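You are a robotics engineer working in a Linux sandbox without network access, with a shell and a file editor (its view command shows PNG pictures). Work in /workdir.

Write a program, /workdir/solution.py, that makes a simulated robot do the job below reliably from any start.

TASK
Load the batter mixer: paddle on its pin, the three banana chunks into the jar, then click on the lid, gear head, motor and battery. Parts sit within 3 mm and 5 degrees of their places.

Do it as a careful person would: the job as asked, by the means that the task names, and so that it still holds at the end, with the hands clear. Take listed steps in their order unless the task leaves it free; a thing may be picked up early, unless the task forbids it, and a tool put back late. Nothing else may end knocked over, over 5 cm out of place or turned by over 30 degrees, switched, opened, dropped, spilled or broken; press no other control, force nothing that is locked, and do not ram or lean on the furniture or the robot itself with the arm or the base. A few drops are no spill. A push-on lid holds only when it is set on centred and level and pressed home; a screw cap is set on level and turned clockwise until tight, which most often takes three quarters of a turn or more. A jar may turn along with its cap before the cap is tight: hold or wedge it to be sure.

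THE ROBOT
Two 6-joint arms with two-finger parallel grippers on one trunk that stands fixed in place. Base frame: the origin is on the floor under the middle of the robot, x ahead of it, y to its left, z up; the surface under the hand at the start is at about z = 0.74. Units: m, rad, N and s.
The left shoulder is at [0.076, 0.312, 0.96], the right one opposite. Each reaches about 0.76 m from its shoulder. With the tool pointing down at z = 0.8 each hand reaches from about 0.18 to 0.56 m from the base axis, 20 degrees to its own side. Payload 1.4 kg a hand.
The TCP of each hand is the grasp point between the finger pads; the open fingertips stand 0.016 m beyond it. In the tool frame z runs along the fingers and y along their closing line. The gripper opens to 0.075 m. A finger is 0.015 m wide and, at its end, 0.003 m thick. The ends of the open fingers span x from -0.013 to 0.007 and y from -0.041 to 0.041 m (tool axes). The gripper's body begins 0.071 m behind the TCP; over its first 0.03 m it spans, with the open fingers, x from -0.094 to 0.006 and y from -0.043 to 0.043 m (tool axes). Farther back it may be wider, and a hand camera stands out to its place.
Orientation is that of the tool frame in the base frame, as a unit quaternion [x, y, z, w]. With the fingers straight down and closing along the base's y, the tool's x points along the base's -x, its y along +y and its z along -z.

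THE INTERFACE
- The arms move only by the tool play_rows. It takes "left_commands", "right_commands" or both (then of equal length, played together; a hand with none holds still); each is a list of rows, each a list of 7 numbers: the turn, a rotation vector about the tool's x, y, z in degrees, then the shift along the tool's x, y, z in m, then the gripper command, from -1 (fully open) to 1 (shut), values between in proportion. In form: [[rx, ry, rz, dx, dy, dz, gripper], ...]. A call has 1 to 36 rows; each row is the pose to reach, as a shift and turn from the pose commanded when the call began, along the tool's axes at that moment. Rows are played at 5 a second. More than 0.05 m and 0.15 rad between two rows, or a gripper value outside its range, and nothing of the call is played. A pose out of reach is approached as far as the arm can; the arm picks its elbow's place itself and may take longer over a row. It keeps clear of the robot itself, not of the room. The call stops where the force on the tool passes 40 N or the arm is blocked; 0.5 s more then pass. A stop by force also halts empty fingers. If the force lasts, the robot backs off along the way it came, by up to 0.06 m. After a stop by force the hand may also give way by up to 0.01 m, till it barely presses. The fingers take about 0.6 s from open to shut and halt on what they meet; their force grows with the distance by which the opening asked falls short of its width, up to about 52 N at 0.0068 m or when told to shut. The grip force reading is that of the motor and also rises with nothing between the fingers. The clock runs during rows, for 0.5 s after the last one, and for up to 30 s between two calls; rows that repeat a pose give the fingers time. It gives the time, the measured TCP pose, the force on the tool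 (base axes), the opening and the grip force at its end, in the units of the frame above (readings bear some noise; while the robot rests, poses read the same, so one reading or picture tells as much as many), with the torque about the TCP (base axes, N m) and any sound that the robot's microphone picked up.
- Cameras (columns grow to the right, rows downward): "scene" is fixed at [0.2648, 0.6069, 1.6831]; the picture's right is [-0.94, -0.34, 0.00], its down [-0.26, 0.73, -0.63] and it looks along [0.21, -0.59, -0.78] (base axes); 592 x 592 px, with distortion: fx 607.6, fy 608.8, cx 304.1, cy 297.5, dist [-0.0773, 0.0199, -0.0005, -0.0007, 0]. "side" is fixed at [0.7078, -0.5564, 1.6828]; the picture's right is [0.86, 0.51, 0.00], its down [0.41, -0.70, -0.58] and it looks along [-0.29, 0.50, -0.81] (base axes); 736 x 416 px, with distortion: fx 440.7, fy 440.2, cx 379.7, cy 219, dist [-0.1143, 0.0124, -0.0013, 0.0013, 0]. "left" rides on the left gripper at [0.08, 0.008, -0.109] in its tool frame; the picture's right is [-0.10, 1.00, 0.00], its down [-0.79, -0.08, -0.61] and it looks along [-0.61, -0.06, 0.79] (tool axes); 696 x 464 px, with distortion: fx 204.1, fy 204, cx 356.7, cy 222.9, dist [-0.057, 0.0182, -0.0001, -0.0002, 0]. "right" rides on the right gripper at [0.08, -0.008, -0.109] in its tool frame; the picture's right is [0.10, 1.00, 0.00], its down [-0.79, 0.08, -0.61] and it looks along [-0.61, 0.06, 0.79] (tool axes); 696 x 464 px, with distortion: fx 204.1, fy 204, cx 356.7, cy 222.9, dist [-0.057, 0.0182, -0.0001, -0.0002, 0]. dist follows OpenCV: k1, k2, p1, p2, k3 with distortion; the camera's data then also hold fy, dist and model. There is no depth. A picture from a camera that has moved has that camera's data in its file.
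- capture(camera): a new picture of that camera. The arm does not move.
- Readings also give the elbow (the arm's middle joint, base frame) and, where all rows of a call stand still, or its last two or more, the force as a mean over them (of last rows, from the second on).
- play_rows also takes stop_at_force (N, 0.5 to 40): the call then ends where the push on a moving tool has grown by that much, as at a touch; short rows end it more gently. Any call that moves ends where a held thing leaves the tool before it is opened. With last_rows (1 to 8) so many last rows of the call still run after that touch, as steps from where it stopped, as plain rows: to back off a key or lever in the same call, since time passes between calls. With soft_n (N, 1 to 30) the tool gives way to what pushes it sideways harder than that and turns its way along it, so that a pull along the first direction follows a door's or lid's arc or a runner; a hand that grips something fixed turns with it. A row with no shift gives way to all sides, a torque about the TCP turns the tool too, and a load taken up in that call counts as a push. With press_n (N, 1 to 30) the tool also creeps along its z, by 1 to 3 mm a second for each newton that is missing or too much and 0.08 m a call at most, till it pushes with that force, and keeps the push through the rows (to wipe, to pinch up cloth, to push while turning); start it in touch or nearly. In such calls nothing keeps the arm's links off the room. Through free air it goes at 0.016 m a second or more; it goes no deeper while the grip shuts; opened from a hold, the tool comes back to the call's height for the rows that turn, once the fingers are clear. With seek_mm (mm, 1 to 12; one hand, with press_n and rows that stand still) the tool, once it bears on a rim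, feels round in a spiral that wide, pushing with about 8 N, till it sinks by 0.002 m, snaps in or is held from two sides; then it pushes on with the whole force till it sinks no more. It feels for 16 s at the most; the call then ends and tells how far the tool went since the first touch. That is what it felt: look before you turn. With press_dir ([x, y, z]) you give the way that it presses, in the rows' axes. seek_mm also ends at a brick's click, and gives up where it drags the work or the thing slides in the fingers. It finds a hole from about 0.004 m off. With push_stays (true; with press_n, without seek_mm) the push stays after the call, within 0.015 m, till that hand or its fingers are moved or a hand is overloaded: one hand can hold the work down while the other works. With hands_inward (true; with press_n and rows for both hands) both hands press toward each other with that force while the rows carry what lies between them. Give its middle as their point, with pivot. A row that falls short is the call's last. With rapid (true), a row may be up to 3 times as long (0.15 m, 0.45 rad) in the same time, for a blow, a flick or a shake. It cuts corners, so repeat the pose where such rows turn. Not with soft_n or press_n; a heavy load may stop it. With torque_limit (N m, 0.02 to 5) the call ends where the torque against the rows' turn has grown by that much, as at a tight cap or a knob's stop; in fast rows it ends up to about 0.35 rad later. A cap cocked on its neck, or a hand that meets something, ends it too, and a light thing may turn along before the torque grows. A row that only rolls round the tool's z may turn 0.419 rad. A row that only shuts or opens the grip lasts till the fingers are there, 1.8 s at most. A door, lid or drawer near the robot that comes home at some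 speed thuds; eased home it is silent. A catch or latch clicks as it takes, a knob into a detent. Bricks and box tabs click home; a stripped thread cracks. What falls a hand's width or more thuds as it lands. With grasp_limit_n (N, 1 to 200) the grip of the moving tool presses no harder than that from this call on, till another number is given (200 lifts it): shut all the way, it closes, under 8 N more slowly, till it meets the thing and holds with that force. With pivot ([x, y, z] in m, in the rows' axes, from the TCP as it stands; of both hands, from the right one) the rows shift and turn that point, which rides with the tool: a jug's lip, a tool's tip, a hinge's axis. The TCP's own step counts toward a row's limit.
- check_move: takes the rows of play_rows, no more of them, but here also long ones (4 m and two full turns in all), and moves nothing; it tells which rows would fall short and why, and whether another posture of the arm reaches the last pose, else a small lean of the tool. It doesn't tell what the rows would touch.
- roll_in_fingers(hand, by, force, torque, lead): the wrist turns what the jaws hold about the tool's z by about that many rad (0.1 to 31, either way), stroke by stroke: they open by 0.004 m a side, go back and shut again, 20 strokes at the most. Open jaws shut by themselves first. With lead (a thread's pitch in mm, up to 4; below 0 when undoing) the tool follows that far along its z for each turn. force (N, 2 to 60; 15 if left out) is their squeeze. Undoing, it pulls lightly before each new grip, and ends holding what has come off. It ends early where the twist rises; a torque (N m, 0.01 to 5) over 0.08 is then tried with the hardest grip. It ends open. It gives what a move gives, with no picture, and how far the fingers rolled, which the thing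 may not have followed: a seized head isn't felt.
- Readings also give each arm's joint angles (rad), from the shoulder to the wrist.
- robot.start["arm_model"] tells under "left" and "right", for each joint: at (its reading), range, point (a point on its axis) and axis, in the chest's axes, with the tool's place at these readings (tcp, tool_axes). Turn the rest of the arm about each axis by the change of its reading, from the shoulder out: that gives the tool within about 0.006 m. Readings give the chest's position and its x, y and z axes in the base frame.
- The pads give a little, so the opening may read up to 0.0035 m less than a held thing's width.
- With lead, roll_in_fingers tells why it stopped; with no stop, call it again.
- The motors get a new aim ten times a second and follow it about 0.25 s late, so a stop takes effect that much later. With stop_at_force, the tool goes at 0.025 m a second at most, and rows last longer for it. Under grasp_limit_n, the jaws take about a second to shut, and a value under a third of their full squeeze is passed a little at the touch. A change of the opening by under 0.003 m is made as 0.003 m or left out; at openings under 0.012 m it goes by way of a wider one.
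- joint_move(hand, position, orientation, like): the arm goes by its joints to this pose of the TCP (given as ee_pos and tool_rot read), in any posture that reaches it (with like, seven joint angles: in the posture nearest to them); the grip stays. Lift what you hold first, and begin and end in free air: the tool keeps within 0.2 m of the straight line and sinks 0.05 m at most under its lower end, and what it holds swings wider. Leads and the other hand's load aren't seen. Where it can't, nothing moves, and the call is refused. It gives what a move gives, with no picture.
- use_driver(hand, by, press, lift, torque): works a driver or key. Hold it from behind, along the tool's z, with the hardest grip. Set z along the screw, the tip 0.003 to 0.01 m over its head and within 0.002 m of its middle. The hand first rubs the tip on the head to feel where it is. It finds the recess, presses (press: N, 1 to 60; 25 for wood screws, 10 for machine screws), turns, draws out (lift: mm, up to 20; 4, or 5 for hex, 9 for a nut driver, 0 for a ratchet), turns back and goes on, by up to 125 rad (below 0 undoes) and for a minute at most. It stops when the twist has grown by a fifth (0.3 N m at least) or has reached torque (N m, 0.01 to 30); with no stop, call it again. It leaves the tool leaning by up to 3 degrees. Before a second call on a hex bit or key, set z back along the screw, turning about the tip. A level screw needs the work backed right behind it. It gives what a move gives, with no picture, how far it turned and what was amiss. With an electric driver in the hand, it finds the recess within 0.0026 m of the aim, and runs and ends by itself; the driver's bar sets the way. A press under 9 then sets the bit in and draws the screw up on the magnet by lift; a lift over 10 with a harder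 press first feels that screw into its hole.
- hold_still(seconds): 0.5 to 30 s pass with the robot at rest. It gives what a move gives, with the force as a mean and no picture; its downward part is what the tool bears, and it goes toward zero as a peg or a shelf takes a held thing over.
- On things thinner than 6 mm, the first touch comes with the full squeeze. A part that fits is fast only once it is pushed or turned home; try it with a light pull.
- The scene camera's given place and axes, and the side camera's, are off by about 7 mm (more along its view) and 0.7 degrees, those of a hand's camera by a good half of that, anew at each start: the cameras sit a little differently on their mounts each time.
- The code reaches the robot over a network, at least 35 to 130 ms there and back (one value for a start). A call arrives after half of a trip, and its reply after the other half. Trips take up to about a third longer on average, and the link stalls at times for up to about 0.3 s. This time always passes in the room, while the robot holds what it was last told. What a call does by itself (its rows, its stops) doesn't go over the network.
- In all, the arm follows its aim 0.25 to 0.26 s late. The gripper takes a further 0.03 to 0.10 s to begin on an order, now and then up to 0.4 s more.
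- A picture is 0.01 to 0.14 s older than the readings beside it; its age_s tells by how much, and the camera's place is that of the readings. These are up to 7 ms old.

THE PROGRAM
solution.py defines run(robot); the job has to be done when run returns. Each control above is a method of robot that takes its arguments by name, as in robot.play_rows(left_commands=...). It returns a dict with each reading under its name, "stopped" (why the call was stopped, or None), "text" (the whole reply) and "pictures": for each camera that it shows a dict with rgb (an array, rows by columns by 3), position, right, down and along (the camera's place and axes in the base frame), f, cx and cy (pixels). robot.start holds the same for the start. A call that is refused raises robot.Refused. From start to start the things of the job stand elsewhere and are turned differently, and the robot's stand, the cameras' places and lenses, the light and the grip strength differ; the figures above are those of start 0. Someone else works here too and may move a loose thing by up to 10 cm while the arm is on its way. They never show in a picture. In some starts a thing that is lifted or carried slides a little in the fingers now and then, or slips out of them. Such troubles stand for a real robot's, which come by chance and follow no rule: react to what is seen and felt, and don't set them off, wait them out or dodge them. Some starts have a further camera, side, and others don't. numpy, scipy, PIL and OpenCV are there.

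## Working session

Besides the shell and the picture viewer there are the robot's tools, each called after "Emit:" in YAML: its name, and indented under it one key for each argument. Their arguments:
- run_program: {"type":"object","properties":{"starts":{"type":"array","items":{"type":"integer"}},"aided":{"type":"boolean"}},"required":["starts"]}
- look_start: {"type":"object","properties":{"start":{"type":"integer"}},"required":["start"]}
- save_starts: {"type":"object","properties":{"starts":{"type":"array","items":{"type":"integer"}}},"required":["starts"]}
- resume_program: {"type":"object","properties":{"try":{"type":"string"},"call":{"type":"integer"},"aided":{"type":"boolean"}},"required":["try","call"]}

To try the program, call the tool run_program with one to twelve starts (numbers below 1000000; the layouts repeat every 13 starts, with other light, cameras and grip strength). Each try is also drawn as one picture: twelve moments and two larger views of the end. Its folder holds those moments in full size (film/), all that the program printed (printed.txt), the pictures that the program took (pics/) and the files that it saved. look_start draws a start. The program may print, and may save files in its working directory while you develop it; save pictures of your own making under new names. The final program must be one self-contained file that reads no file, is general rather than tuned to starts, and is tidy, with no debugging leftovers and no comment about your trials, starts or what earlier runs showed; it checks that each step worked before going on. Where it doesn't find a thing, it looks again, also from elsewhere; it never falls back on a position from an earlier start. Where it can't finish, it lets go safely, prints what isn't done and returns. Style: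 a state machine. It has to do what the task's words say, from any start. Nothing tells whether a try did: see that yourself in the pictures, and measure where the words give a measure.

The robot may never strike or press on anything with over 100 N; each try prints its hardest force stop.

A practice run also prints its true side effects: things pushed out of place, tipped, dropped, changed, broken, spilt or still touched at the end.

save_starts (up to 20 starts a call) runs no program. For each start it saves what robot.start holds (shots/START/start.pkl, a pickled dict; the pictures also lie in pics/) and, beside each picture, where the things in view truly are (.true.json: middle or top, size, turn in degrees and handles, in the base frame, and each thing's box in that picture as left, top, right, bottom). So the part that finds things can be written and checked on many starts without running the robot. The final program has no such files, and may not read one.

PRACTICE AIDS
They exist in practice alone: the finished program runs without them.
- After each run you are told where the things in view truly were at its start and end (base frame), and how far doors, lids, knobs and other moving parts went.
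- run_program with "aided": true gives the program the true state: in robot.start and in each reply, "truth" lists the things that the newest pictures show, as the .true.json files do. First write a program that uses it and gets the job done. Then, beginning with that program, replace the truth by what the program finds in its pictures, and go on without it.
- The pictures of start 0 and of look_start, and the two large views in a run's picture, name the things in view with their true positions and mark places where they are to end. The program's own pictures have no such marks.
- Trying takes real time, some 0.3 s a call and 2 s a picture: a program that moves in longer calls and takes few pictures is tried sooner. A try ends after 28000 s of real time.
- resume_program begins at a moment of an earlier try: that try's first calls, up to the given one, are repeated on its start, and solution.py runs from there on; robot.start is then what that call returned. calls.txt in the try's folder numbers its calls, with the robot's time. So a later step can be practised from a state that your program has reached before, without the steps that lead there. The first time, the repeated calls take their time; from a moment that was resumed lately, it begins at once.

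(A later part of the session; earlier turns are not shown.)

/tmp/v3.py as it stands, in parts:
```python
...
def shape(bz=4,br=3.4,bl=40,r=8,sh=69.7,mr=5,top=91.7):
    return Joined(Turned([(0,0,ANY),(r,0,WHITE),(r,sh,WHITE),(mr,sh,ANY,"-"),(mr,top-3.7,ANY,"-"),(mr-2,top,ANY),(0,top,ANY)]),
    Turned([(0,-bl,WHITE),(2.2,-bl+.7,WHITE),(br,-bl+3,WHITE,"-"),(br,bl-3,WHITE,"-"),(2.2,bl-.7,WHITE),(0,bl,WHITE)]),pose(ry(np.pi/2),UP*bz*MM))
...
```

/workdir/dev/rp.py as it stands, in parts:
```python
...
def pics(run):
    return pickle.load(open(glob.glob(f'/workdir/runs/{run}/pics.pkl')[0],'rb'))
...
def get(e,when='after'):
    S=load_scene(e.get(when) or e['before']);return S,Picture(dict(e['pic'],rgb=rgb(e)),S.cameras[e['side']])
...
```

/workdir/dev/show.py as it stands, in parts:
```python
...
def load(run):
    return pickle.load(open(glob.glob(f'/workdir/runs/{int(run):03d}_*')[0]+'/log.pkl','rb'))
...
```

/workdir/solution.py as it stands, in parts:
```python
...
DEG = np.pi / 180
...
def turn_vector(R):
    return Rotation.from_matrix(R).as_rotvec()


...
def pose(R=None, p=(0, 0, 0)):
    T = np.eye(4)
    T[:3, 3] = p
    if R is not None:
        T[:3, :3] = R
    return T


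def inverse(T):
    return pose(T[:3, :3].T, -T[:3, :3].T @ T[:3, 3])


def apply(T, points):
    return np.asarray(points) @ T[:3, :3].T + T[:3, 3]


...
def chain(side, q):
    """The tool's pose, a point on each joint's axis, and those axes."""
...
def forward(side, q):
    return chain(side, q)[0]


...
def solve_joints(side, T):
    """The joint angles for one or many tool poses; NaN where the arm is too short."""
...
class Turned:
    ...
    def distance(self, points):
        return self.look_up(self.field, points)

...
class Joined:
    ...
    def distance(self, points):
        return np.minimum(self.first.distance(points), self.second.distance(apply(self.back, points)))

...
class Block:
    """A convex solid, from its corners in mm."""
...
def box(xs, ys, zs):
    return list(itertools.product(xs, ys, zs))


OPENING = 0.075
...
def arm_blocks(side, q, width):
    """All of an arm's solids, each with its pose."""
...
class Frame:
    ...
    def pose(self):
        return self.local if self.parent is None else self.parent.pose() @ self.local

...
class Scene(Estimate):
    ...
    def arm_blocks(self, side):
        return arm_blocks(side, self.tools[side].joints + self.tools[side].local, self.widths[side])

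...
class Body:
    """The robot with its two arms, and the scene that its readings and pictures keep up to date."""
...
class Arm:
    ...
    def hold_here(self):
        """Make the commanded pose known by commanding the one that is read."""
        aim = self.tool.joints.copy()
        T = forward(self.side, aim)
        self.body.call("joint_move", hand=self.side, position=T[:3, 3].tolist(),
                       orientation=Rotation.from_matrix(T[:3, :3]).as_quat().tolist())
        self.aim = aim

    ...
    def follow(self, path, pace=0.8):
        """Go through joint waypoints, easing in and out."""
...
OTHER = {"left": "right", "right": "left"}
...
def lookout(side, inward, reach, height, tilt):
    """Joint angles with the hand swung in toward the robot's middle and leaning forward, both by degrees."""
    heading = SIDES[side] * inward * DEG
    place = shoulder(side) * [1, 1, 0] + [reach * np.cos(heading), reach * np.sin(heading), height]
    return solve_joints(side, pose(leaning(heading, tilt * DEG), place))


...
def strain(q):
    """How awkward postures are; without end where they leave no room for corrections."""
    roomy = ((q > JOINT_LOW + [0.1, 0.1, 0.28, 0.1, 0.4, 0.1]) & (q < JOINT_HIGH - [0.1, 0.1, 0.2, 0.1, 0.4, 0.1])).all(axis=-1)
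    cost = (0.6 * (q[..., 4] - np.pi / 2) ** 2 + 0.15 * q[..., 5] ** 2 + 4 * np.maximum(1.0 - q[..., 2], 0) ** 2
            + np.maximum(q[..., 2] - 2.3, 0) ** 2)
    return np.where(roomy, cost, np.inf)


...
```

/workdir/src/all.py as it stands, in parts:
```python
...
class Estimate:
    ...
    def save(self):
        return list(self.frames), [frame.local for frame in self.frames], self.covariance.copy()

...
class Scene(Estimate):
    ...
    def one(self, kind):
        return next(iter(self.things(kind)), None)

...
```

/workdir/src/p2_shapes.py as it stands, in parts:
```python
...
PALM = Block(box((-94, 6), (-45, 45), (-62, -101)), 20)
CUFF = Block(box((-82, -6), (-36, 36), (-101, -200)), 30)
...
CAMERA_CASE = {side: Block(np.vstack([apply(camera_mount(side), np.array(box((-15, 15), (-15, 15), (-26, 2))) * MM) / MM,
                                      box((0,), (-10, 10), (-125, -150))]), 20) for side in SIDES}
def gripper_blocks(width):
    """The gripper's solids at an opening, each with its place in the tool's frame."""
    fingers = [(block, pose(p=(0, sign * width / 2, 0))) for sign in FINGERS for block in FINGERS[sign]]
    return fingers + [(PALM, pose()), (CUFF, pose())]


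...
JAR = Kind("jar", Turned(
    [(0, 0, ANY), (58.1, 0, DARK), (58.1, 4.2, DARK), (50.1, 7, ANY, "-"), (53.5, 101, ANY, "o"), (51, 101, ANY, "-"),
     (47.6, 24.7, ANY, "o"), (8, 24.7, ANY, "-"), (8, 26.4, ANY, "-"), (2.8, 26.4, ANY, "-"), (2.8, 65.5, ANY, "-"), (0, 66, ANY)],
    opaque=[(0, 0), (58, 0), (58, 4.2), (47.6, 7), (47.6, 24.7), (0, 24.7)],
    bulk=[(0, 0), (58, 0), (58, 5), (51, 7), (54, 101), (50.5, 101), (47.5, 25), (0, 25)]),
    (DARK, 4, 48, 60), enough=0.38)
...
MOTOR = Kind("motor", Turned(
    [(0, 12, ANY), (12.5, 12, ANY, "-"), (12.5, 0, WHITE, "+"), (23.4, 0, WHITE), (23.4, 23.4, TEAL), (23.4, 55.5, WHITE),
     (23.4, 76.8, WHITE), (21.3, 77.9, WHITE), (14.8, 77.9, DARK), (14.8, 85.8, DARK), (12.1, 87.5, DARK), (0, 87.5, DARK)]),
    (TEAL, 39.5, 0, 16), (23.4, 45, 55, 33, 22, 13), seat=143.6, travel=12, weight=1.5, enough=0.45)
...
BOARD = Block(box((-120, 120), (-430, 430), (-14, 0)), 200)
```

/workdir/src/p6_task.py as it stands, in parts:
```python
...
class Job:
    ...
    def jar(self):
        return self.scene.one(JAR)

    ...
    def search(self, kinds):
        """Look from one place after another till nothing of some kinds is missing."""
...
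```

```bash
cd /workdir; python3 -c "
from PIL import Image
a=Image.open('start0/pics/000_side.png');b=Image.open('runs/030_start5/film/10_414s.png');c=Image.open('runs/030_start4/film/10_'+[f for f in __import__('os').listdir('runs/030_start4/film') if f.startswith('10_')][0][3:])
print(a.size,b.size)
W=Image.new('RGB',(1300,1050));W.paste(a,(0,0));W.paste(b,(0,420));W.paste(c,(620,420));W.save('/tmp/s.png')"; cat dev/e1.py; grep -h -A12 "check_move\|would" runs/003*/printed.txt | cut -c1-400 | head -20
```

```text
(736, 416) (640, 400)
def run(robot):
    import os
    print(os.getcwd(),os.listdir('.'),os.path.exists('/workdir/dev/base.py'))
    print([m for m in dir(robot) if not m.startswith('__')])
    np.set_printoptions(precision=4,suppress=True,linewidth=150)
    b=Bot(robot);h='right'
    print(type(robot.start['truth']),robot.start['truth'][:2] if isinstance(robot.start['truth'],list) else robot.start['truth'])
    T=pose(tool_rot(0,0.3),[0.38,-0.3,0.95])
    r=b.jm(h,T);print(r['text']);print(b.err(h))
    r=b.go(h,pose(tool_rot(0,0.3),[0.42,-0.3,0.90]));print(r['text'],r.keys(),r['pictures'].keys());print(b.err(h))
    r=robot.check_move(right_commands=[[0,0,0,0,0,0.01,-1],[0,0,0,-0.5,0,0.01,-1]]);print(r)
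    r=b.cap('right');print(r['text'],r.keys())
    r=robot.hold_still(seconds=1.0);print(r['text']);b.note('hold',r);print(b.err(h))
    for ax in range(3):
      for d in [0.001]*6+[-0.001]*10+[0.004]:
        T=b.cmd[h].copy();T[ax,3]+=d;t0=time.time()
        r=b.go(h,T);print(ax,d,np.array(r['right_ee_pos']),*b.err(h),r['right_force'],round(time.time()-t0,2),r['time'])
    b.save()
{'stopped': None, 'text': "right hand would fall short: row 2 (row 2: the arm can't take that pose from this posture; short by 0.337 m and 0.0 rad; no clear posture reaches the last pose from here)", 'right hand would fall short': "row 2 (row 2: the arm can't take that pose from this posture; short by 0.337 m and 0.0 rad; no clear posture reaches the last pose from here)", 'truth': [{'name': 'mixe
taken dict_keys(['stopped', 'text', 'taken', 'truth', 'pictures'])
time: 4.0
left_ee_pos: [0.249, 0.4759, 1.0217]
left_tool_rot: [-0.005, 1.0, 0.006, -0.002]
left_force: [0.5, 0.2, -0.4]
left_mean force: [0.16, -0.13, 0.23]
left_moment: [-0.04, 0.0, 0.02]
left_grip_width: 0.0751
left_grip_force: 0.0
left_joint angles: [-0.641, 0.084, 0.0, 1.573, 1.48, 1.583, -0.632]
left_elbow: [0.094, 0.3249, 1.2232]
right_ee_pos: [0.4152, -0.299, 0.9042]
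```

View /tmp/s.png

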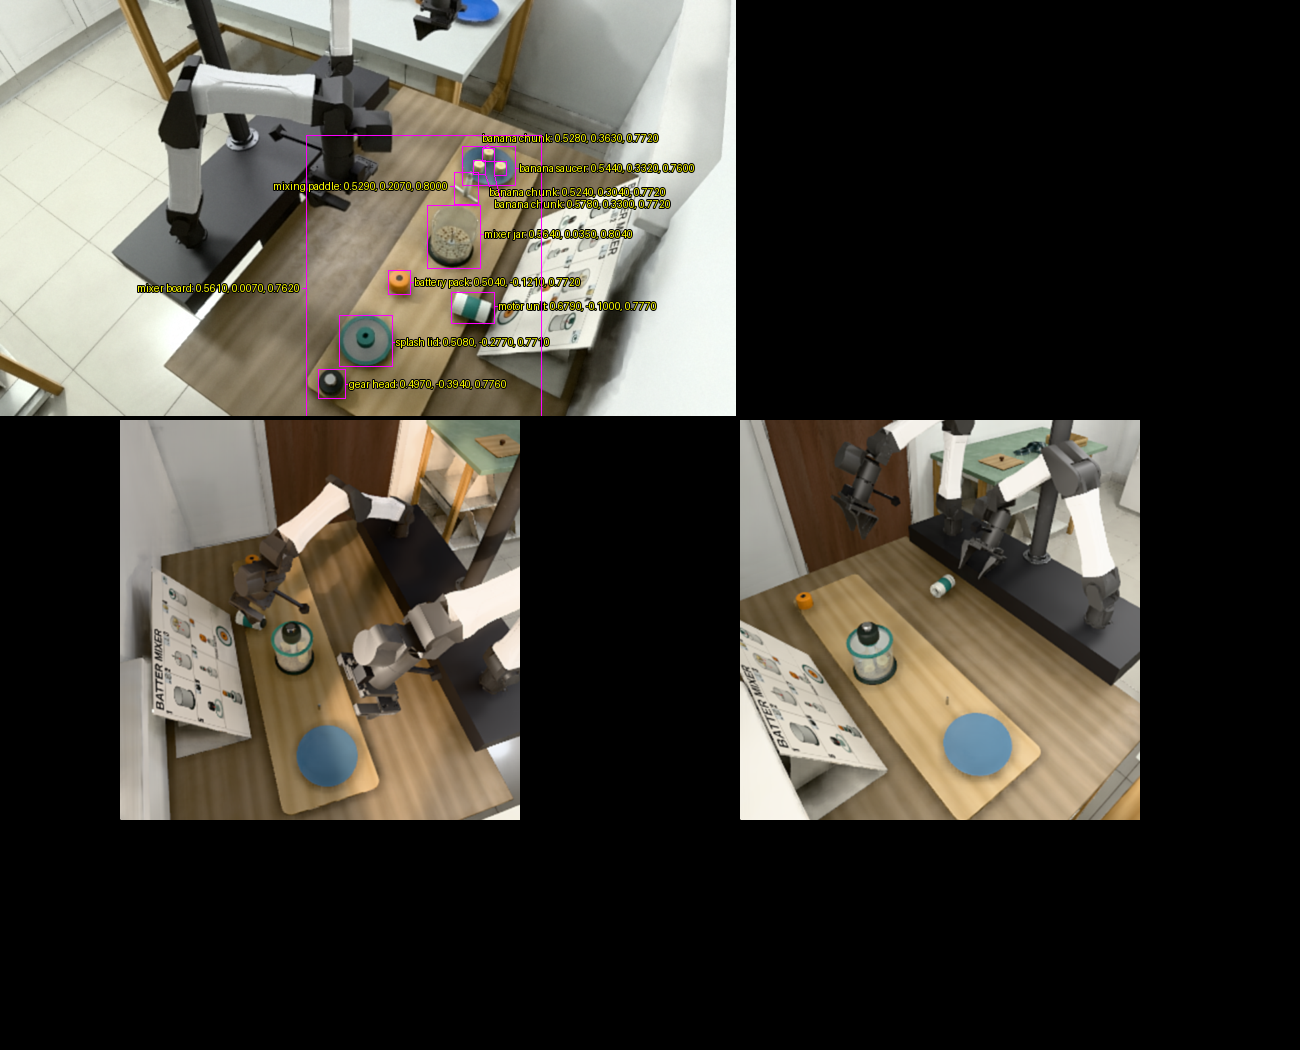

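```bash
cd /workdir; cat > dev/probe.py <<'E'

import pickle
def run(robot):
    body=Body(robot);rng=np.random.default_rng(1);out=[]
    guess=Block(box((-140,140),(-450,450),(700,890)),200);pole=Block(box((-40,40),(-40,40),(890,1500)),200)
    for side in ('right','left'):
        arm,other=body.arms[side],body.arms[OTHER[side]]
        arm.hold_here();other.hold_here()
        other.follow([lookout(other.side,-70,0.33,1.05,32)]);arm.follow([lookout(side,10,0.36,1.02,32)])
        q0=arm.aim;back=inverse(forward(side,q0));n=0
        while n<(900 if side=='right' else 300):
            p=np.array([rng.uniform(.12,.6),rng.uniform(-.55,.55),rng.uniform(.76,1.08)])
            R=Rotation.random(random_state=rng).as_matrix()
            if R[2,2]>-0.15 or abs(R[2,1])>.6: continue
            q=solve_joints(side,pose(R,p))
            if not np.isfinite(strain(q)) or q[0]>1.75 or q[0]<-1.2: continue
            pts=np.vstack([apply(T,b.points) for b,T in arm_blocks(side,q,OPENING)[:-1]]+[chain(side,q)[1][2:3]-[0,0,.04]])
            d=min(guess.distance(pts).min(),pole.distance(pts).min())
            if d>0.12 or (d>0.05 and rng.random()<.6): continue
            qs=q0+(q-q0)*(np.linspace(0,1,37)[1:,None]**.75)
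            rows=[[*(turn_vector(T[:3,:3])/DEG).tolist(),*T[:3,3].tolist(),-1] for T in [back@forward(side,x) for x in qs]]
            try: r=robot.check_move(**{side+'_commands':rows})['text']
            except robot.Refused as e: r='REFUSED '+str(e)
            out.append((side,qs,r));n+=1
        pickle.dump(out,open('probe.pkl','wb'))
    print(len(out))
E
cat src/p[1-5]*.py dev/probe.py > solution.py; python3 -m py_compile solution.py
```

```text
(no output)
```

Emit:
run_program:
  starts: [0]

```text
start 0: the program ran to its end; ended at 80 s after 1208 calls; force stops 0; side effects: none; picture: runs/031_start0/film.png
truly, at the start (base frame, m): mixer jar middle [0.564, 0.035, 0.804], turned 48.0 degrees; mixing paddle middle [0.529, 0.207, 0.8], turned -15.0 degrees; banana chunk middle [0.528, 0.363, 0.772], turned -90.0 degrees; banana chunk middle [0.524, 0.304, 0.772], turned -40.0 degrees; banana chunk middle [0.578, 0.33, 0.772], turned 10.0 degrees; splash lid middle [0.508, -0.277, 0.771], turned -90.0 degrees; gear head middle [0.497, -0.394, 0.776], turned -120.0 degrees; motor unit middle [0.679, -0.1, 0.777], turned 9.0 degrees; battery pack middle [0.504, -0.121, 0.772], turned -42.0 degrees; mixer board middle [0.561, 0.007, 0.762], turned -90.0 degrees; banana saucer middle [0.544, 0.332, 0.76], turned -90.0 degrees
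truly, at the end (base frame, m): mixer jar middle [0.564, 0.035, 0.804], turned 48.0 degrees; mixing paddle middle [0.529, 0.207, 0.8], turned -15.0 degrees; banana chunk middle [0.528, 0.363, 0.772], turned -90.0 degrees; banana chunk middle [0.524, 0.304, 0.772], turned -40.0 degrees; banana chunk middle [0.578, 0.33, 0.772], turned 10.0 degrees; splash lid middle [0.508, -0.277, 0.771], turned -90.0 degrees; gear head middle [0.497, -0.394, 0.776], turned -120.0 degrees; motor unit middle [0.679, -0.1, 0.777], turned 9.0 degrees; battery pack middle [0.504, -0.121, 0.772], turned -42.0 degrees; banana saucer middle [0.544, 0.332, 0.76], turned -90.0 degrees; mixer board middle [0.561, 0.007, 0.762], turned -90.0 degrees
1200
```

```bash
cd /workdir/dev; cat > b1.py <<'E'
from lib import *
import re,collections
P=pickle.load(open('/workdir/runs/031_start0/probe.pkl','rb'))
c=collections.Counter(re.sub(r'[\d.]+','#',r)[:150] for s,q,r in P)
for k,v in c.most_common(25): print(v,k)
print([r for s,q,r in P if 'body' in r][:3])
E
python3 b1.py
```

```text
811 every row is in reach
34 right hand would fall short: row #, #, #, #, # (row #: the arm would meet the robot's body; short by # m and # rad; no clear posture reaches the last 
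28 right hand would fall short: row #, #, # (row #: the arm would meet the robot's body; short by # m and # rad; no clear posture reaches the last pose f
28 right hand would fall short: row # (row #: the arm would meet the robot's body; short by # m and # rad; no clear posture reaches the last pose from he
23 right hand would fall short: row #, #, #, #, #, # (row #: the arm would meet the robot's body; short by # m and # rad; no clear posture reaches the la
22 right hand would fall short: row #, #, #, # (row #: the arm would meet the robot's body; short by # m and # rad; no clear posture reaches the last pos
22 right hand would fall short: row #, #, #, #, #, #, # (row #: the arm would meet the robot's body; short by # m and # rad; no clear posture reaches the
22 right hand would fall short: row #, # (row #: the arm would meet the robot's body; short by # m and # rad; no clear posture reaches the last pose from
21 right hand would fall short: row #, #, #, #, #, #, #, # (row #: the arm would meet the robot's body; short by # m and # rad; no clear posture reaches 
16 right hand would fall short: row #, #, #, #, #, #, #, #, #, # (row #: the arm would meet the robot's body; short by # m and # rad; no clear posture re
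13 right hand would fall short: row #, #, #, #, #, #, #, #, #, #, # (row #: the arm would meet the robot's body; short by # m and # rad; no clear posture
13 left hand would fall short: row #, #, # (row #: the arm would meet the robot's body; short by # m and # rad; no clear posture reaches the last pose fr
12 right hand would fall short: row #, #, #, #, #, #, #, #, # (row #: the arm would meet the robot's body; short by # m and # rad; no clear posture reach
12 left hand would fall short: row #, # (row #: the arm would meet the robot's body; short by # m and # rad; no clear posture reaches the last pose from 
11 left hand would fall short: row # (row #: the arm would meet the robot's body; short by # m and # rad; no clear posture reaches the last pose from her
10 left hand would fall short: row #, #, #, #, #, # (row #: the arm would meet the robot's body; short by # m and # rad; no clear posture reaches the las
9 right hand would fall short: row #, #, #, #, #, #, #, #, #, #, #, # (row #: the arm would meet the robot's body; short by # m and # rad; no clear post
9 left hand would fall short: row #, #, #, #, # (row #: the arm would meet the robot's body; short by # m and # rad; no clear posture reaches the last p
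8 left hand would fall short: row #, #, #, #, #, #, #, #, # (row #: the arm would meet the robot's body; short by # m and # rad; no clear posture reache
7 right hand would fall short: row #, #, #, #, #, #, #, #, #, #, #, #, # (row #: the arm would meet the robot's body; short by # m and # rad; no clear p
7 left hand would fall short: row #, #, #, # (row #: the arm would meet the robot's body; short by # m and # rad; no clear posture reaches the last pose
6 left hand would fall short: row #, #, #, #, #, #, #, #, #, #, #, # (row #: the arm would meet the robot's body; short by # m and # rad; no clear postu
6 left hand would fall short: row #, #, #, #, #, #, #, # (row #: the arm would meet the robot's body; short by # m and # rad; no clear posture reaches t
5 right hand would fall short: row #, #, #, #, #, #, #, #, #, #, #, #, #, #, # (row #: the arm would meet the robot's body; short by # m and # rad; no c
5 left hand would fall short: row #, #, #, #, #, #, #, #, #, # (row #: the arm would meet the robot's body; short by # m and # rad; no clear posture rea
["right hand would fall short: row 25, 26, 27, 28, 29, 30, 31, 32, 33, 34, 35, 36 (row 25: the arm would meet the robot's body; short by 0.006 m and 0.07 rad; no clear posture reaches the last pose from here)", "right hand would fall short: row 26, 27, 28, 29, 30, 31, 32, 33, 34, 35, 36 (row 26: the arm would meet the robot's body; short by 0.011 m and 0.035 rad; no clear posture reaches the last pose from here)", "right hand would fall short: row 34, 35, 36 (row 34: the arm would meet the robot's body; short by 0.005 m and 0.017 rad; no clear posture reaches the last pose from here)"]
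```

```bash
cd /workdir/dev; cat > b2.py <<'E'
from lib import *
import re,collections
from scipy.optimize import minimize,least_squares
P=pickle.load(open('/workdir/runs/031_start0/probe.pkl','rb'))
print(collections.Counter((re.search(r'\(row \d+: ([^;]*)',r) or [0,r[:60]])[1] for s,q,r in P))
hit=[];free=[]
for s,qs,r in P:
    m=re.search(r'\(row (\d+): ([^;]*); short by ([\d.]+)',r)
    if not m: free.append((s,qs[-1]))
    elif 'body' in m[2]:
        k=int(m[1])-1;step=np.linalg.norm((forward(s,qs[k])-forward(s,qs[k-1]))[:3,3]);f=min(float(m[3])/step,1.5)
        hit.append((s,qs[k]+(qs[k-1]-qs[k])*f))
pickle.dump((hit,free),open('bodyhits.pkl','wb'))
def parts(s,q):
    T,pts,ax=chain(s,q);seg=lambda a,b:np.linspace(a,b,14)
    return [seg(pts[1],pts[2])[5:],seg(pts[2],pts[3]),seg(pts[3],pts[4]),apply(T,CUFF.points),apply(T,PALM.points),apply(T,CAMERA_CASE[s].points),np.vstack([apply(T@p,b.points) for b,p in gripper_blocks(OPENING)[:4]])]
def boxd(p,x,z,y=.45):
    d=np.column_stack([p[:,0]-x,abs(p[:,1])-y,p[:,2]-z]);return np.linalg.norm(np.maximum(d,0),axis=1)+np.minimum(d.max(axis=1),0)
if __name__=='__main__':
  for s,q in hit[:70]:
    ps=parts(s,q);print(s[0],(q/DEG).round().astype(int),'slab',[int(1000*boxd(p,.14,.89).min()) for p in ps],'pole',[int(1000*np.hypot(*p[:,:2].T).min()) for p in ps[:2]],(forward(s,q)[:3,3]*1000).astype(int))
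E
python3 b2.py
```

```text
Counter({'every row is in reach': 811, "the arm would meet the robot's body": 380, 'the arm would meet the other arm': 8, 'joint 6 at its end (1 is at the shoulder)': 1})
r [-46  31 124  63  72  27] slab [157, 186, 122, 58, 37, 91, 18] pole [368, 444] [ 209 -354  835]
r [-43 -28 140  47  90   2] slab [159, 269, 204, 125, 84, 86, 35] pole [229, 229] [ 201 -431  918]
r [ 71  69  44  16  64 -13] slab [105, 147, 128, 58, 41, 88, 22] pole [153, 153] [214 350 833]
r [ 64  33 105  39 101  25] slab [154, 167, 110, 43, 28, -9, 22] pole [200, 184] [219   1 794]
r [ 71  46  78  54 109   8] slab [140, 179, 113, 42, 29, 26, 20] pole [162, 153] [238  76 822]
r [ 83  29  95  26 116  -3] slab [158, 213, 148, 65, 25, 28, -1] pole [172, 97] [193 143 888]
r [-57  -3 138  50  63 -99] slab [171, 208, 136, 54, 15, 69, 4] pole [311, 311] [ 201 -451  849]
r [-49  28 151  17  41  56] slab [159, 81, 44, 5, 25, 50, 38] pole [366, 438] [ 266 -308  805]
r [-33  -7 150  16  46 -42] slab [170, 186, 139, 97, 88, 12, 93] pole [298, 298] [ 302 -343  849]
r [ 71  64  82  43 146 -65] slab [115, 67, 60, 1, 67, 84, 91] pole [153, 153] [343  34 782]
r [ 66  27 119  39 116 -18] slab [160, 145, 79, 33, 26, 59, 22] pole [207, 176] [246 -90 812]
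r [ 48   8 132  39  75 -51] slab [170, 205, 145, 69, 36, 97, 21] pole [276, 246] [ 212 -117  828]
r [ 61  31 101  38  44 -24] slab [156, 202, 148, 71, 30, 41, -23] pole [211, 196] [145  77 858]
r [ 30  -8 143  49 122  -7] slab [170, 220, 153, 76, 48, 83, 35] pole [304, 289] [ 226 -309  881]
r [ 66  52 117 -66  74 -29] slab [131, 57, 57, 36, 36, 97, 39] pole [179, 178] [267 216 796]
r [ 39  23 148  -9  64 107] slab [163, 121, 107, 55, 40, 29, 23] pole [271, 271] [219 -29 778]
r [ 71  35 106  57 125 -18] slab [153, 140, 72, 22, 24, 64, 21] pole [180, 154] [250 -79 845]
r [ 79  42  89  11 140   6] slab [145, 148, 90, 37, 31, 2, 47] pole [145, 117] [279 163 866]
r [-18  26 137  35 107 -56] slab [160, 190, 148, 73, 44, 31, 17] pole [342, 392] [ 193 -431  774]
r [ 53  18 150 -36  67 -42] slab [166, 104, 90, 44, 30, 84, 28] pole [250, 227] [247  15 799]
r [ 47   3 130  60  96 -10] slab [171, 231, 162, 87, 48, 105, 4] pole [287, 248] [ 186 -200  878]
r [-13 -20 150  53 119  52] slab [165, 219, 150, 73, 34, 24, -18] pole [284, 284] [ 161 -375  863]
r [ 72  49  91 -11 126  31] slab [135, 102, 78, 30, 72, 21, 87] pole [156, 149] [310 216 809]
r [ 58  20 129 -13 109  34] slab [165, 157, 131, 89, 90, 19, 102] pole [238, 209] [312  46 832]
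r [ 73  51  70  46 121  60] slab [134, 174, 111, 60, 48, -28, 61] pole [151, 144] [255 165 822]
r [ 72  49  78  32 107  89] slab [136, 155, 99, 39, 32, -30, 39] pole [155, 147] [228 210 805]
r [ 76  62  51  55 116 -73] slab [118, 163, 97, 31, 17, 110, 33] pole [133, 131] [296 192 844]
r [-13 -13 157  30  97  77] slab [169, 178, 119, 50, 38, 60, 23] pole [291, 291] [ 230 -318  810]
r [ 45  25 142 -32  35 -19] slab [161, 123, 122, 67, 45, 74, 25] pole [257, 254] [209  32 814]
r [ 32  33 125  49  81 -37] slab [155, 200, 154, 81, 52, 73, 19] pole [285, 289] [ 202 -207  776]
r [ 10  11 139  52  57 -91] slab [169, 219, 156, 78, 51, 98, 25] pole [309, 315] [ 208 -221  816]
r [60 50 68 69 70 91] slab [135, 228, 183, 100, 59, 90, 25] pole [202, 202] [196 131 855]
r [ 72  25 112  36 120 -25] slab [162, 173, 101, 33, 22, 74, 24] pole [201, 148] [253 -17 849]
r [ 74  54  79 -17  77 -25] slab [130, 115, 99, 45, 31, 73, 19] pole [146, 141] [224 333 857]
r [ 60   1 137  45 103 -51] slab [171, 196, 123, 43, 1, 99, -3] pole [287, 203] [ 220 -165  855]
r [-45 -39 135  79  89  65] slab [149, 276, 236, 167, 127, 165, 50] pole [201, 201] [ 165 -346  959]
r [ 70  63  71  76 117 -42] slab [115, 100, 66, 10, 25, 80, 33] pole [157, 157] [269 -14 788]
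r [ 76  53  79  65 133 -88] slab [131, 116, 48, 12, 15, 90, 36] pole [139, 131] [299  55 842]
r [ 73  57  65  54 109 -30] slab [125, 148, 87, 33, 29, 77, 38] pole [146, 144] [264 119 800]
r [ 64  24 115   4  56 -61] slab [162, 178, 137, 69, 33, 106, 12] pole [219, 187] [208 134 855]
r [ 52  34 117  69 109 -13] slab [153, 164, 109, 51, 31, 86, 13] pole [233, 231] [ 209 -212  845]
r [ 36  41 113  67  94  22] slab [146, 213, 168, 92, 60, 52, 22] pole [277, 285] [ 190 -198  809]
r [ 51  18 119  66  85 -28] slab [166, 218, 152, 74, 36, 108, -3] pole [253, 236] [ 180 -160  865]
r [ 70  54  73  26  79 -18] slab [129, 149, 109, 54, 42, 80, 26] pole [161, 159] [227 212 783]
r [ -1   7 146  40 129 -20] slab [170, 197, 139, 62, 37, 67, 24] pole [314, 321] [ 191 -418  852]
r [  5 -38 137  76  91  74] slab [150, 279, 225, 153, 113, 148, 36] pole [304, 304] [ 171 -251  945]
r [-51 -20 155  36  58 -93] slab [165, 189, 117, 35, 11, 24, -1] pole [244, 244] [ 219 -413  845]
r [ 26 -20 156  22  46 -38] slab [165, 190, 137, 61, 26, 19, 2] pole [309, 296] [ 190 -129  864]
r [ 80  34  95  43 119 -57] slab [154, 182, 109, 26, -14, 88, -15] pole [161, 108] [236  75 868]
r [ 51 -26 146  69 131 -82] slab [161, 236, 163, 91, 54, 167, 53] pole [322, 241] [ 241 -302  959]
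r [ 69  25 131  -6 112 -29] slab [162, 112, 57, 16, 22, 41, 35] pole [207, 161] [264  11 791]
r [ 59  39 108  63 113 -53] slab [149, 153, 101, 47, 37, 112, 39] pole [211, 207] [ 268 -143  820]
r [ 82  19 113  24 125  12] slab [166, 201, 133, 49, 10, 11, -9] pole [209, 102] [201  58 877]
r [ 12  10 132  80  95 -27] slab [169, 247, 176, 103, 63, 139, 11] pole [307, 311] [ 142 -315  911]
r [ 56  19 122  31 122  76] slab [165, 189, 134, 83, 74, -5, 82] pole [243, 218] [286 -61 818]
r [ 73   7 129   8 103  83] slab [170, 196, 137, 55, 16, 35, 0] pole [261, 145] [175  87 884]
r [ -6 -63 144  54 114 -11] slab [115, 188, 234, 152, 118, 101, 95] pole [292, 292] [ 194 -389  988]
r [ -6  -8 145  52  98  74] slab [170, 226, 159, 79, 40, 64, 18] pole [301, 301] [ 208 -295  845]
r [ 70  45  93  66 125   3] slab [142, 130, 69, 30, 22, 49, 20] pole [167, 157] [244 -58 829]
r [ 69  21 111   7  67 -52] slab [164, 198, 149, 69, 39, 103, 10] pole [216, 162] [198 153 883]
r [-17  30 132  66 145 -33] slab [158, 208, 143, 74, 36, 109, 0] pole [344, 400] [ 157 -487  903]
r [  43   -3  141   69   97 -103] slab [171, 206, 136, 55, 13, 119, 10] pole [298, 260] [ 188 -266  868]
r [ 62  31 118  59 120 -14] slab [157, 142, 81, 39, 30, 69, 16] pole [211, 194] [ 235 -171  842]
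r [-51  24 133  49  60 -75] slab [163, 159, 95, 36, 22, 19, 20] pole [360, 421] [ 199 -399  789]
r [ -5  31 122  69  95  14] slab [157, 250, 197, 118, 78, 97, 25] pole [333, 379] [ 188 -315  844]
r [ 69  19 110  34  97  -5] slab [165, 214, 146, 64, 23, 41, 3] pole [221, 161] [208  31 859]
r [ 36 -19 158  35 130  75] slab [165, 178, 109, 36, 19, -31, 11] pole [311, 278] [ 229 -269  835]
r [ 40  22 147  -5 144  32] slab [164, 125, 107, 57, 102, 20, 118] pole [270, 268] [ 321 -239  781]
r [ -8  22 141  39  81  59] slab [163, 189, 138, 69, 44, 52, 20] pole [330, 364] [ 204 -255  779]
r [ 59  40 145 -41 134 -90] slab [147, 43, 42, 1, 73, 86, 99] pole [209, 206] [352 -98 779]
```

```bash
cd /workdir/dev; cat > b3.py <<'E'
from lib import *
from scipy.optimize import least_squares
hit,free=pickle.load(open('bodyhits.pkl','rb'))
def pts(s,q): return [apply(T,b.points) for b,T in arm_blocks(s,q,OPENING)[:-1]]
H=[pts(*h) for h in hit];F=[pts(*h) for h in free]
sizes=np.cumsum([0]+[len(p) for p in H[0]])
H=np.array([np.vstack(h) for h in H]);F=np.array([np.vstack(h) for h in F])
def boxd(p,x,z,y,eu=True):
    d=np.stack([p[...,0]-x,abs(p[...,1])-y,p[...,2]-z],-1)
    return np.linalg.norm(np.maximum(d,0),axis=-1)+np.minimum(d.max(axis=-1),0) if eu else d.max(axis=-1)
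grp=np.repeat([0,0,0,0,1,2,3,4,5],np.diff(sizes))
def D(P,v,eu): return (boxd(P,*v[:3],eu)-v[3:][grp]).min(axis=1)
for eu in (True,False):
    r=least_squares(lambda v:np.concatenate([D(H,v,eu),np.minimum(D(F,v,eu),0),[v[3]*.3]]),[.14,.89,.45]+[.02]*6,loss='soft_l1',f_scale=.005)
    print(r.x*1000);d=D(H,r.x,eu)*1000;print('hits',np.percentile(d,[0,5,25,50,75,90,95,98,100]));f=D(F,r.x,eu)*1000;print('free',np.percentile(f,[0,1,5,25]))
    for i in np.argsort(-d)[:12]: print('  ',hit[i][0],(hit[i][1]/DEG).round(),d[i].round(),forward(*hit[i])[:3,3]*1000,grp[np.argmin(boxd(H[i],*r.x[:3],eu)-r.x[3:][grp])])
E
OMP_NUM_THREADS=1 python3 b3.py
```

```text
[ 243.54  945.53  510.77  -78.88  -78.28  -99.95  -88.41  -98.52 -174.2 ]
hits [-30.14  -7.39  -2.32  -0.16   3.81  16.36  53.28  74.49 110.38]
free [-19.06  -3.94   3.44  27.53]
   right [-44. -55. 135.  71.  53. -34.] 110.0 [ 193.94 -318.62 1000.14] 0
   left [ -0. -41. 145.  35. 100.   4.] 101.0 [282.41 327.03 950.46] 0
   right [ 31. -47. 141.  46.  74.  -9.] 92.0 [ 207.4  -165.9   978.76] 0
   left [ 18. -48. 144.  41.  71. -13.] 92.0 [239.68 193.54 971.34] 0
   right [ 95.   9. 101.  46. 117. -52.] 91.0 [132.42  80.15 994.28] 0
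   right [ -6. -63. 144.  54. 114. -11.] 90.0 [ 194.55 -389.25  988.51] 0
   right [ 11. -51. 136.  68.  99.  -5.] 86.0 [ 184.98 -304.15  977.  ] 0
   left [-45. -29. 140.  74.  64.  84.] 76.0 [224.41 305.58 957.68] 0
   right [-45. -39. 135.  79.  89.  65.] 74.0 [ 165.3  -346.32  959.8 ] 0
   right [-37. -57. 139.  70.  96.  68.] 73.0 [ 179.99 -359.83  970.93] 0
   right [ 51. -26. 146.  69. 131. -82.] 71.0 [ 241.84 -302.8   959.08] 0
   right [  2. -36. 136.  57. 113.   5.] 71.0 [ 228.11 -356.42  964.37] 0
[ 164.42  866.88  427.68   -0.      2.32  -21.65   -9.52  -20.98 -115.51]
hits [-29.64  -7.72  -2.28  -0.     3.16  16.13  53.38  74.25 110.14]
free [-18.82  -4.04   3.39  27.87]
   right [-44. -55. 135.  71.  53. -34.] 110.0 [ 193.94 -318.62 1000.14] 0
   left [ -0. -41. 145.  35. 100.   4.] 97.0 [282.41 327.03 950.46] 0
   right [ 31. -47. 141.  46.  74.  -9.] 91.0 [ 207.4  -165.9   978.76] 0
   left [ 18. -48. 144.  41.  71. -13.] 91.0 [239.68 193.54 971.34] 0
   right [ 95.   9. 101.  46. 117. -52.] 91.0 [132.42  80.15 994.28] 0
   right [ -6. -63. 144.  54. 114. -11.] 90.0 [ 194.55 -389.25  988.51] 0
   right [ 11. -51. 136.  68.  99.  -5.] 86.0 [ 184.98 -304.15  977.  ] 0
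   left [-45. -29. 140.  74.  64.  84.] 75.0 [224.41 305.58 957.68] 0
   right [-45. -39. 135.  79.  89.  65.] 74.0 [ 165.3  -346.32  959.8 ] 0
   right [-37. -57. 139.  70.  96.  68.] 73.0 [ 179.99 -359.83  970.93] 0
   right [  2. -36. 136.  57. 113.   5.] 71.0 [ 228.11 -356.42  964.37] 0
   right [ -4. -33. 138.  52.  97.  -2.] 70.0 [ 241.38 -335.29  939.52] 0
```

```bash
cd /workdir/dev; OMP_NUM_THREADS=1 python3 rp.py 030_start5:70,73,74,78; cat > b4.py <<'E'
from rp import *
P=pics('030_start5');C=pickle.load(open('/workdir/runs/030_start5/calls.pkl','rb'))
for i,rng in ((70,range(251,263)),(74,range(271,274))):
  S,p=get(P[i]);jar=S.one(JAR);m=S.one(MOTOR)
  for c in C:
    if c['n'] in rng and 'left_commands' in c['k']:
        q=c['q']['left']+c['off']['left'];bl=arm_blocks('left',q,OPENING)
        gj=[b.distance(apply(inverse(T)@jar.pose(),jar.shape.skin)).min()*1000 for b,T in bl]
        gm=[b.distance(apply(inverse(T)@m.pose(),m.shape.skin)).min()*1000 for b,T in bl[:5]]
        gb=[BOARD.distance(apply(inverse(S.board)@T,b.points)).min()*1000 for b,T in bl[:7]]
        print(c['n'],(q/DEG).round(1),c['r']['left_force'],'jar',np.round(gj),'motor',np.round(gm),'board',np.round(gb),c['r']['stopped'])
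print([(t['name'],t['centre']) for t in P[70]['truth']]);print([(t['name'],t['centre']) for t in P[74]['truth']]);print([(t['name'],t['centre']) for t in P[75]['truth']])
E
OMP_NUM_THREADS=1 python3 b4.py
```

```text
251 [ 40.4  78.8  34.6  16.8 102.8  10.8] [-9.5, 7.5, 1.2] jar [ 63.  32.  91.  86.  26.  24.  20.  26.  30. 137.] motor [ 9.  9. 10. 15. 23.] board [13. 31. 14. 31. 63. 97. 19.] None
252 [ 40.5  79.8  34.7  16.9 102.9  10.8] [6.4, -6.3, -0.6] jar [ 59.  28.  89.  88.  24.  18.  21.  19.  25. 134.] motor [10.  8. 12. 14. 18.] board [ 1. 19.  1. 19. 52. 86.  9.] None
253 [ 40.5  78.6  34.   17.2 103.   11.1] [-9.2, 8.2, 1.4] jar [ 64.  31.  94.  87.  25.  26.  22.  27.  34. 136.] motor [ 9.  9. 11. 17. 25.] board [ 19.  36.  19.  37.  68. 102.  24.] None
254 [ 40.5  79.9  34.7  16.5 103.6  11. ] [8.5, -8.2, -0.9] jar [ 59.  29.  89.  89.  25.  18.  21.  18.  26. 134.] motor [11.  9. 10. 13. 18.] board [ 1. 19.  1. 19. 51. 85.  8.] None
255 [ 40.6  78.4  33.9  17.6 103.5  11.4] [-9.8, 9.5, 1.5] jar [ 62.  32.  95.  88.  24.  27.  24.  28.  35. 136.] motor [10. 10. 11. 17. 26.] board [ 20.  38.  20.  38.  70. 103.  25.] None
256 [ 40.6  80.1  34.9  16.  103.7  11.4] [10.3, -8.0, -0.5] jar [ 56.  30.  88.  88.  26.  18.  22.  18.  25. 132.] motor [10.  8. 11. 13. 16.] board [-1. 16. -2. 16. 49. 83.  6.] None
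257 [ 40.6  78.6  33.7  17.7 103.7  11.8] [-9.9, 9.8, 1.9] jar [ 62.  31.  95.  89.  24.  27.  24.  28.  35. 136.] motor [10. 10. 11. 16. 26.] board [ 20.  37.  20.  38.  69. 103.  25.] None
258 [ 40.6  80.1  35.2  15.9 103.7  11.6] [9.6, -10.3, -2.8] jar [ 54.  30.  88.  87.  23.  18.  23.  18.  24. 132.] motor [10.  8. 11. 13. 15.] board [-4. 14. -4. 14. 47. 81.  4.] None
259 [ 40.6  79.1  32.2  17.9 103.9  11.6] [-9.4, 8.7, 1.4] jar [ 63.  35.  98.  90.  27.  28.  25.  29.  37. 137.] motor [11. 11. 11. 17. 26.] board [ 23.  41.  24.  41.  72. 106.  27.] None
260 [ 40.6  80.9  33.6  16.9 104.   11.8] [9.5, -9.0, -2.2] jar [ 54.  30.  89.  86.  24.  18.  23.  18.  24. 126.] motor [11.  9. 10. 12. 14.] board [-5. 13. -5. 13. 46. 80.  3.] None
261 [ 40.6  79.6  32.3  19.2 104.1  11.8] [-7.3, 7.7, 1.5] jar [ 62.  28.  91.  88.  25.  26.  23.  28.  32. 135.] motor [10. 10. 10. 14. 24.] board [14. 32. 14. 32. 64. 98. 21.] None
262 [ 40.6  79.4  35.9  15.5 103.9  11.8] [-7.9, 6.3, 0.5] jar [ 57.  29.  88.  88.  25.  18.  23.  18.  25. 137.] motor [ 9.  8. 10. 13. 17.] board [ 0. 18.  0. 18. 51. 85.  7.] stopped in row 2 (left hand): the arm was blocked (hand on something outside); the commanded pose is now the measured one
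271 [ 40.5  78.5  35.7  16.6 103.   11.2] [-10.4, 9.2, 2.4] jar [ 60.  31.  88.  86.  26.  23.  20.  24.  28. 135.] motor [10. 10. 10. 14. 27.] board [ 9. 27.  9. 27. 59. 93. 16.] None
273 [ 40.7  82.   30.8  18.7 103.7  11.3] [2.8, -2.1, -1.4] jar [ 59.  33.  89.  89.  29.  18.  21.  19.  24. 118.] motor [11. 10. 10. 13. 19.] board [-2. 16. -2. 16. 49. 83.  6.] stopped in row 7 (left hand): the force on the tool passed its limit at 40 N (the readings are from after the stop); the commanded pose is now the measured one
[('mixer jar', [0.52, 0.028, 0.804]), ('mixing paddle', [0.52, 0.028, 0.827]), ('banana chunk', [0.536, 0.006, 0.794]), ('banana chunk', [0.498, 0.049, 0.797]), ('banana chunk', [0.494, 0.012, 0.798]), ('splash lid', [0.52, 0.028, 0.864]), ('gear head', [0.52, 0.028, 0.888]), ('motor unit', [0.612, -0.128, 0.777]), ('battery pack', [0.568, -0.386, 0.772]), ('mixer board', [0.52, 0.0, 0.762]), ('mixer leaflet', [0.776, 0.014, 0.873]), ('banana saucer', [0.505, 0.325, 0.76])]
[('mixer jar', [0.515, 0.026, 0.804]), ('mixing paddle', [0.515, 0.026, 0.827]), ('banana chunk', [0.531, 0.003, 0.794]), ('banana chunk', [0.494, 0.051, 0.793]), ('banana chunk', [0.489, 0.012, 0.798]), ('splash lid', [0.515, 0.026, 0.864]), ('gear head', [0.515, 0.026, 0.888]), ('motor unit', [0.612, -0.128, 0.778]), ('battery pack', [0.568, -0.386, 0.772]), ('mixer board', [0.52, 0.0, 0.762]), ('mixer leaflet', [0.776, 0.014, 0.873])]
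[('mixer jar', [0.515, 0.026, 0.804]), ('mixing paddle', [0.515, 0.026, 0.827]), ('banana chunk', [0.531, 0.003, 0.794]), ('banana chunk', [0.494, 0.051, 0.793]), ('banana chunk', [0.489, 0.012, 0.798]), ('splash lid', [0.515, 0.026, 0.864]), ('gear head', [0.515, 0.026, 0.888]), ('motor unit', [0.612, -0.128, 0.778]), ('battery pack', [0.568, -0.386, 0.772]), ('banana saucer', [0.505, 0.325, 0.76]), ('mixer board', [0.52, 0.0, 0.762])]
```

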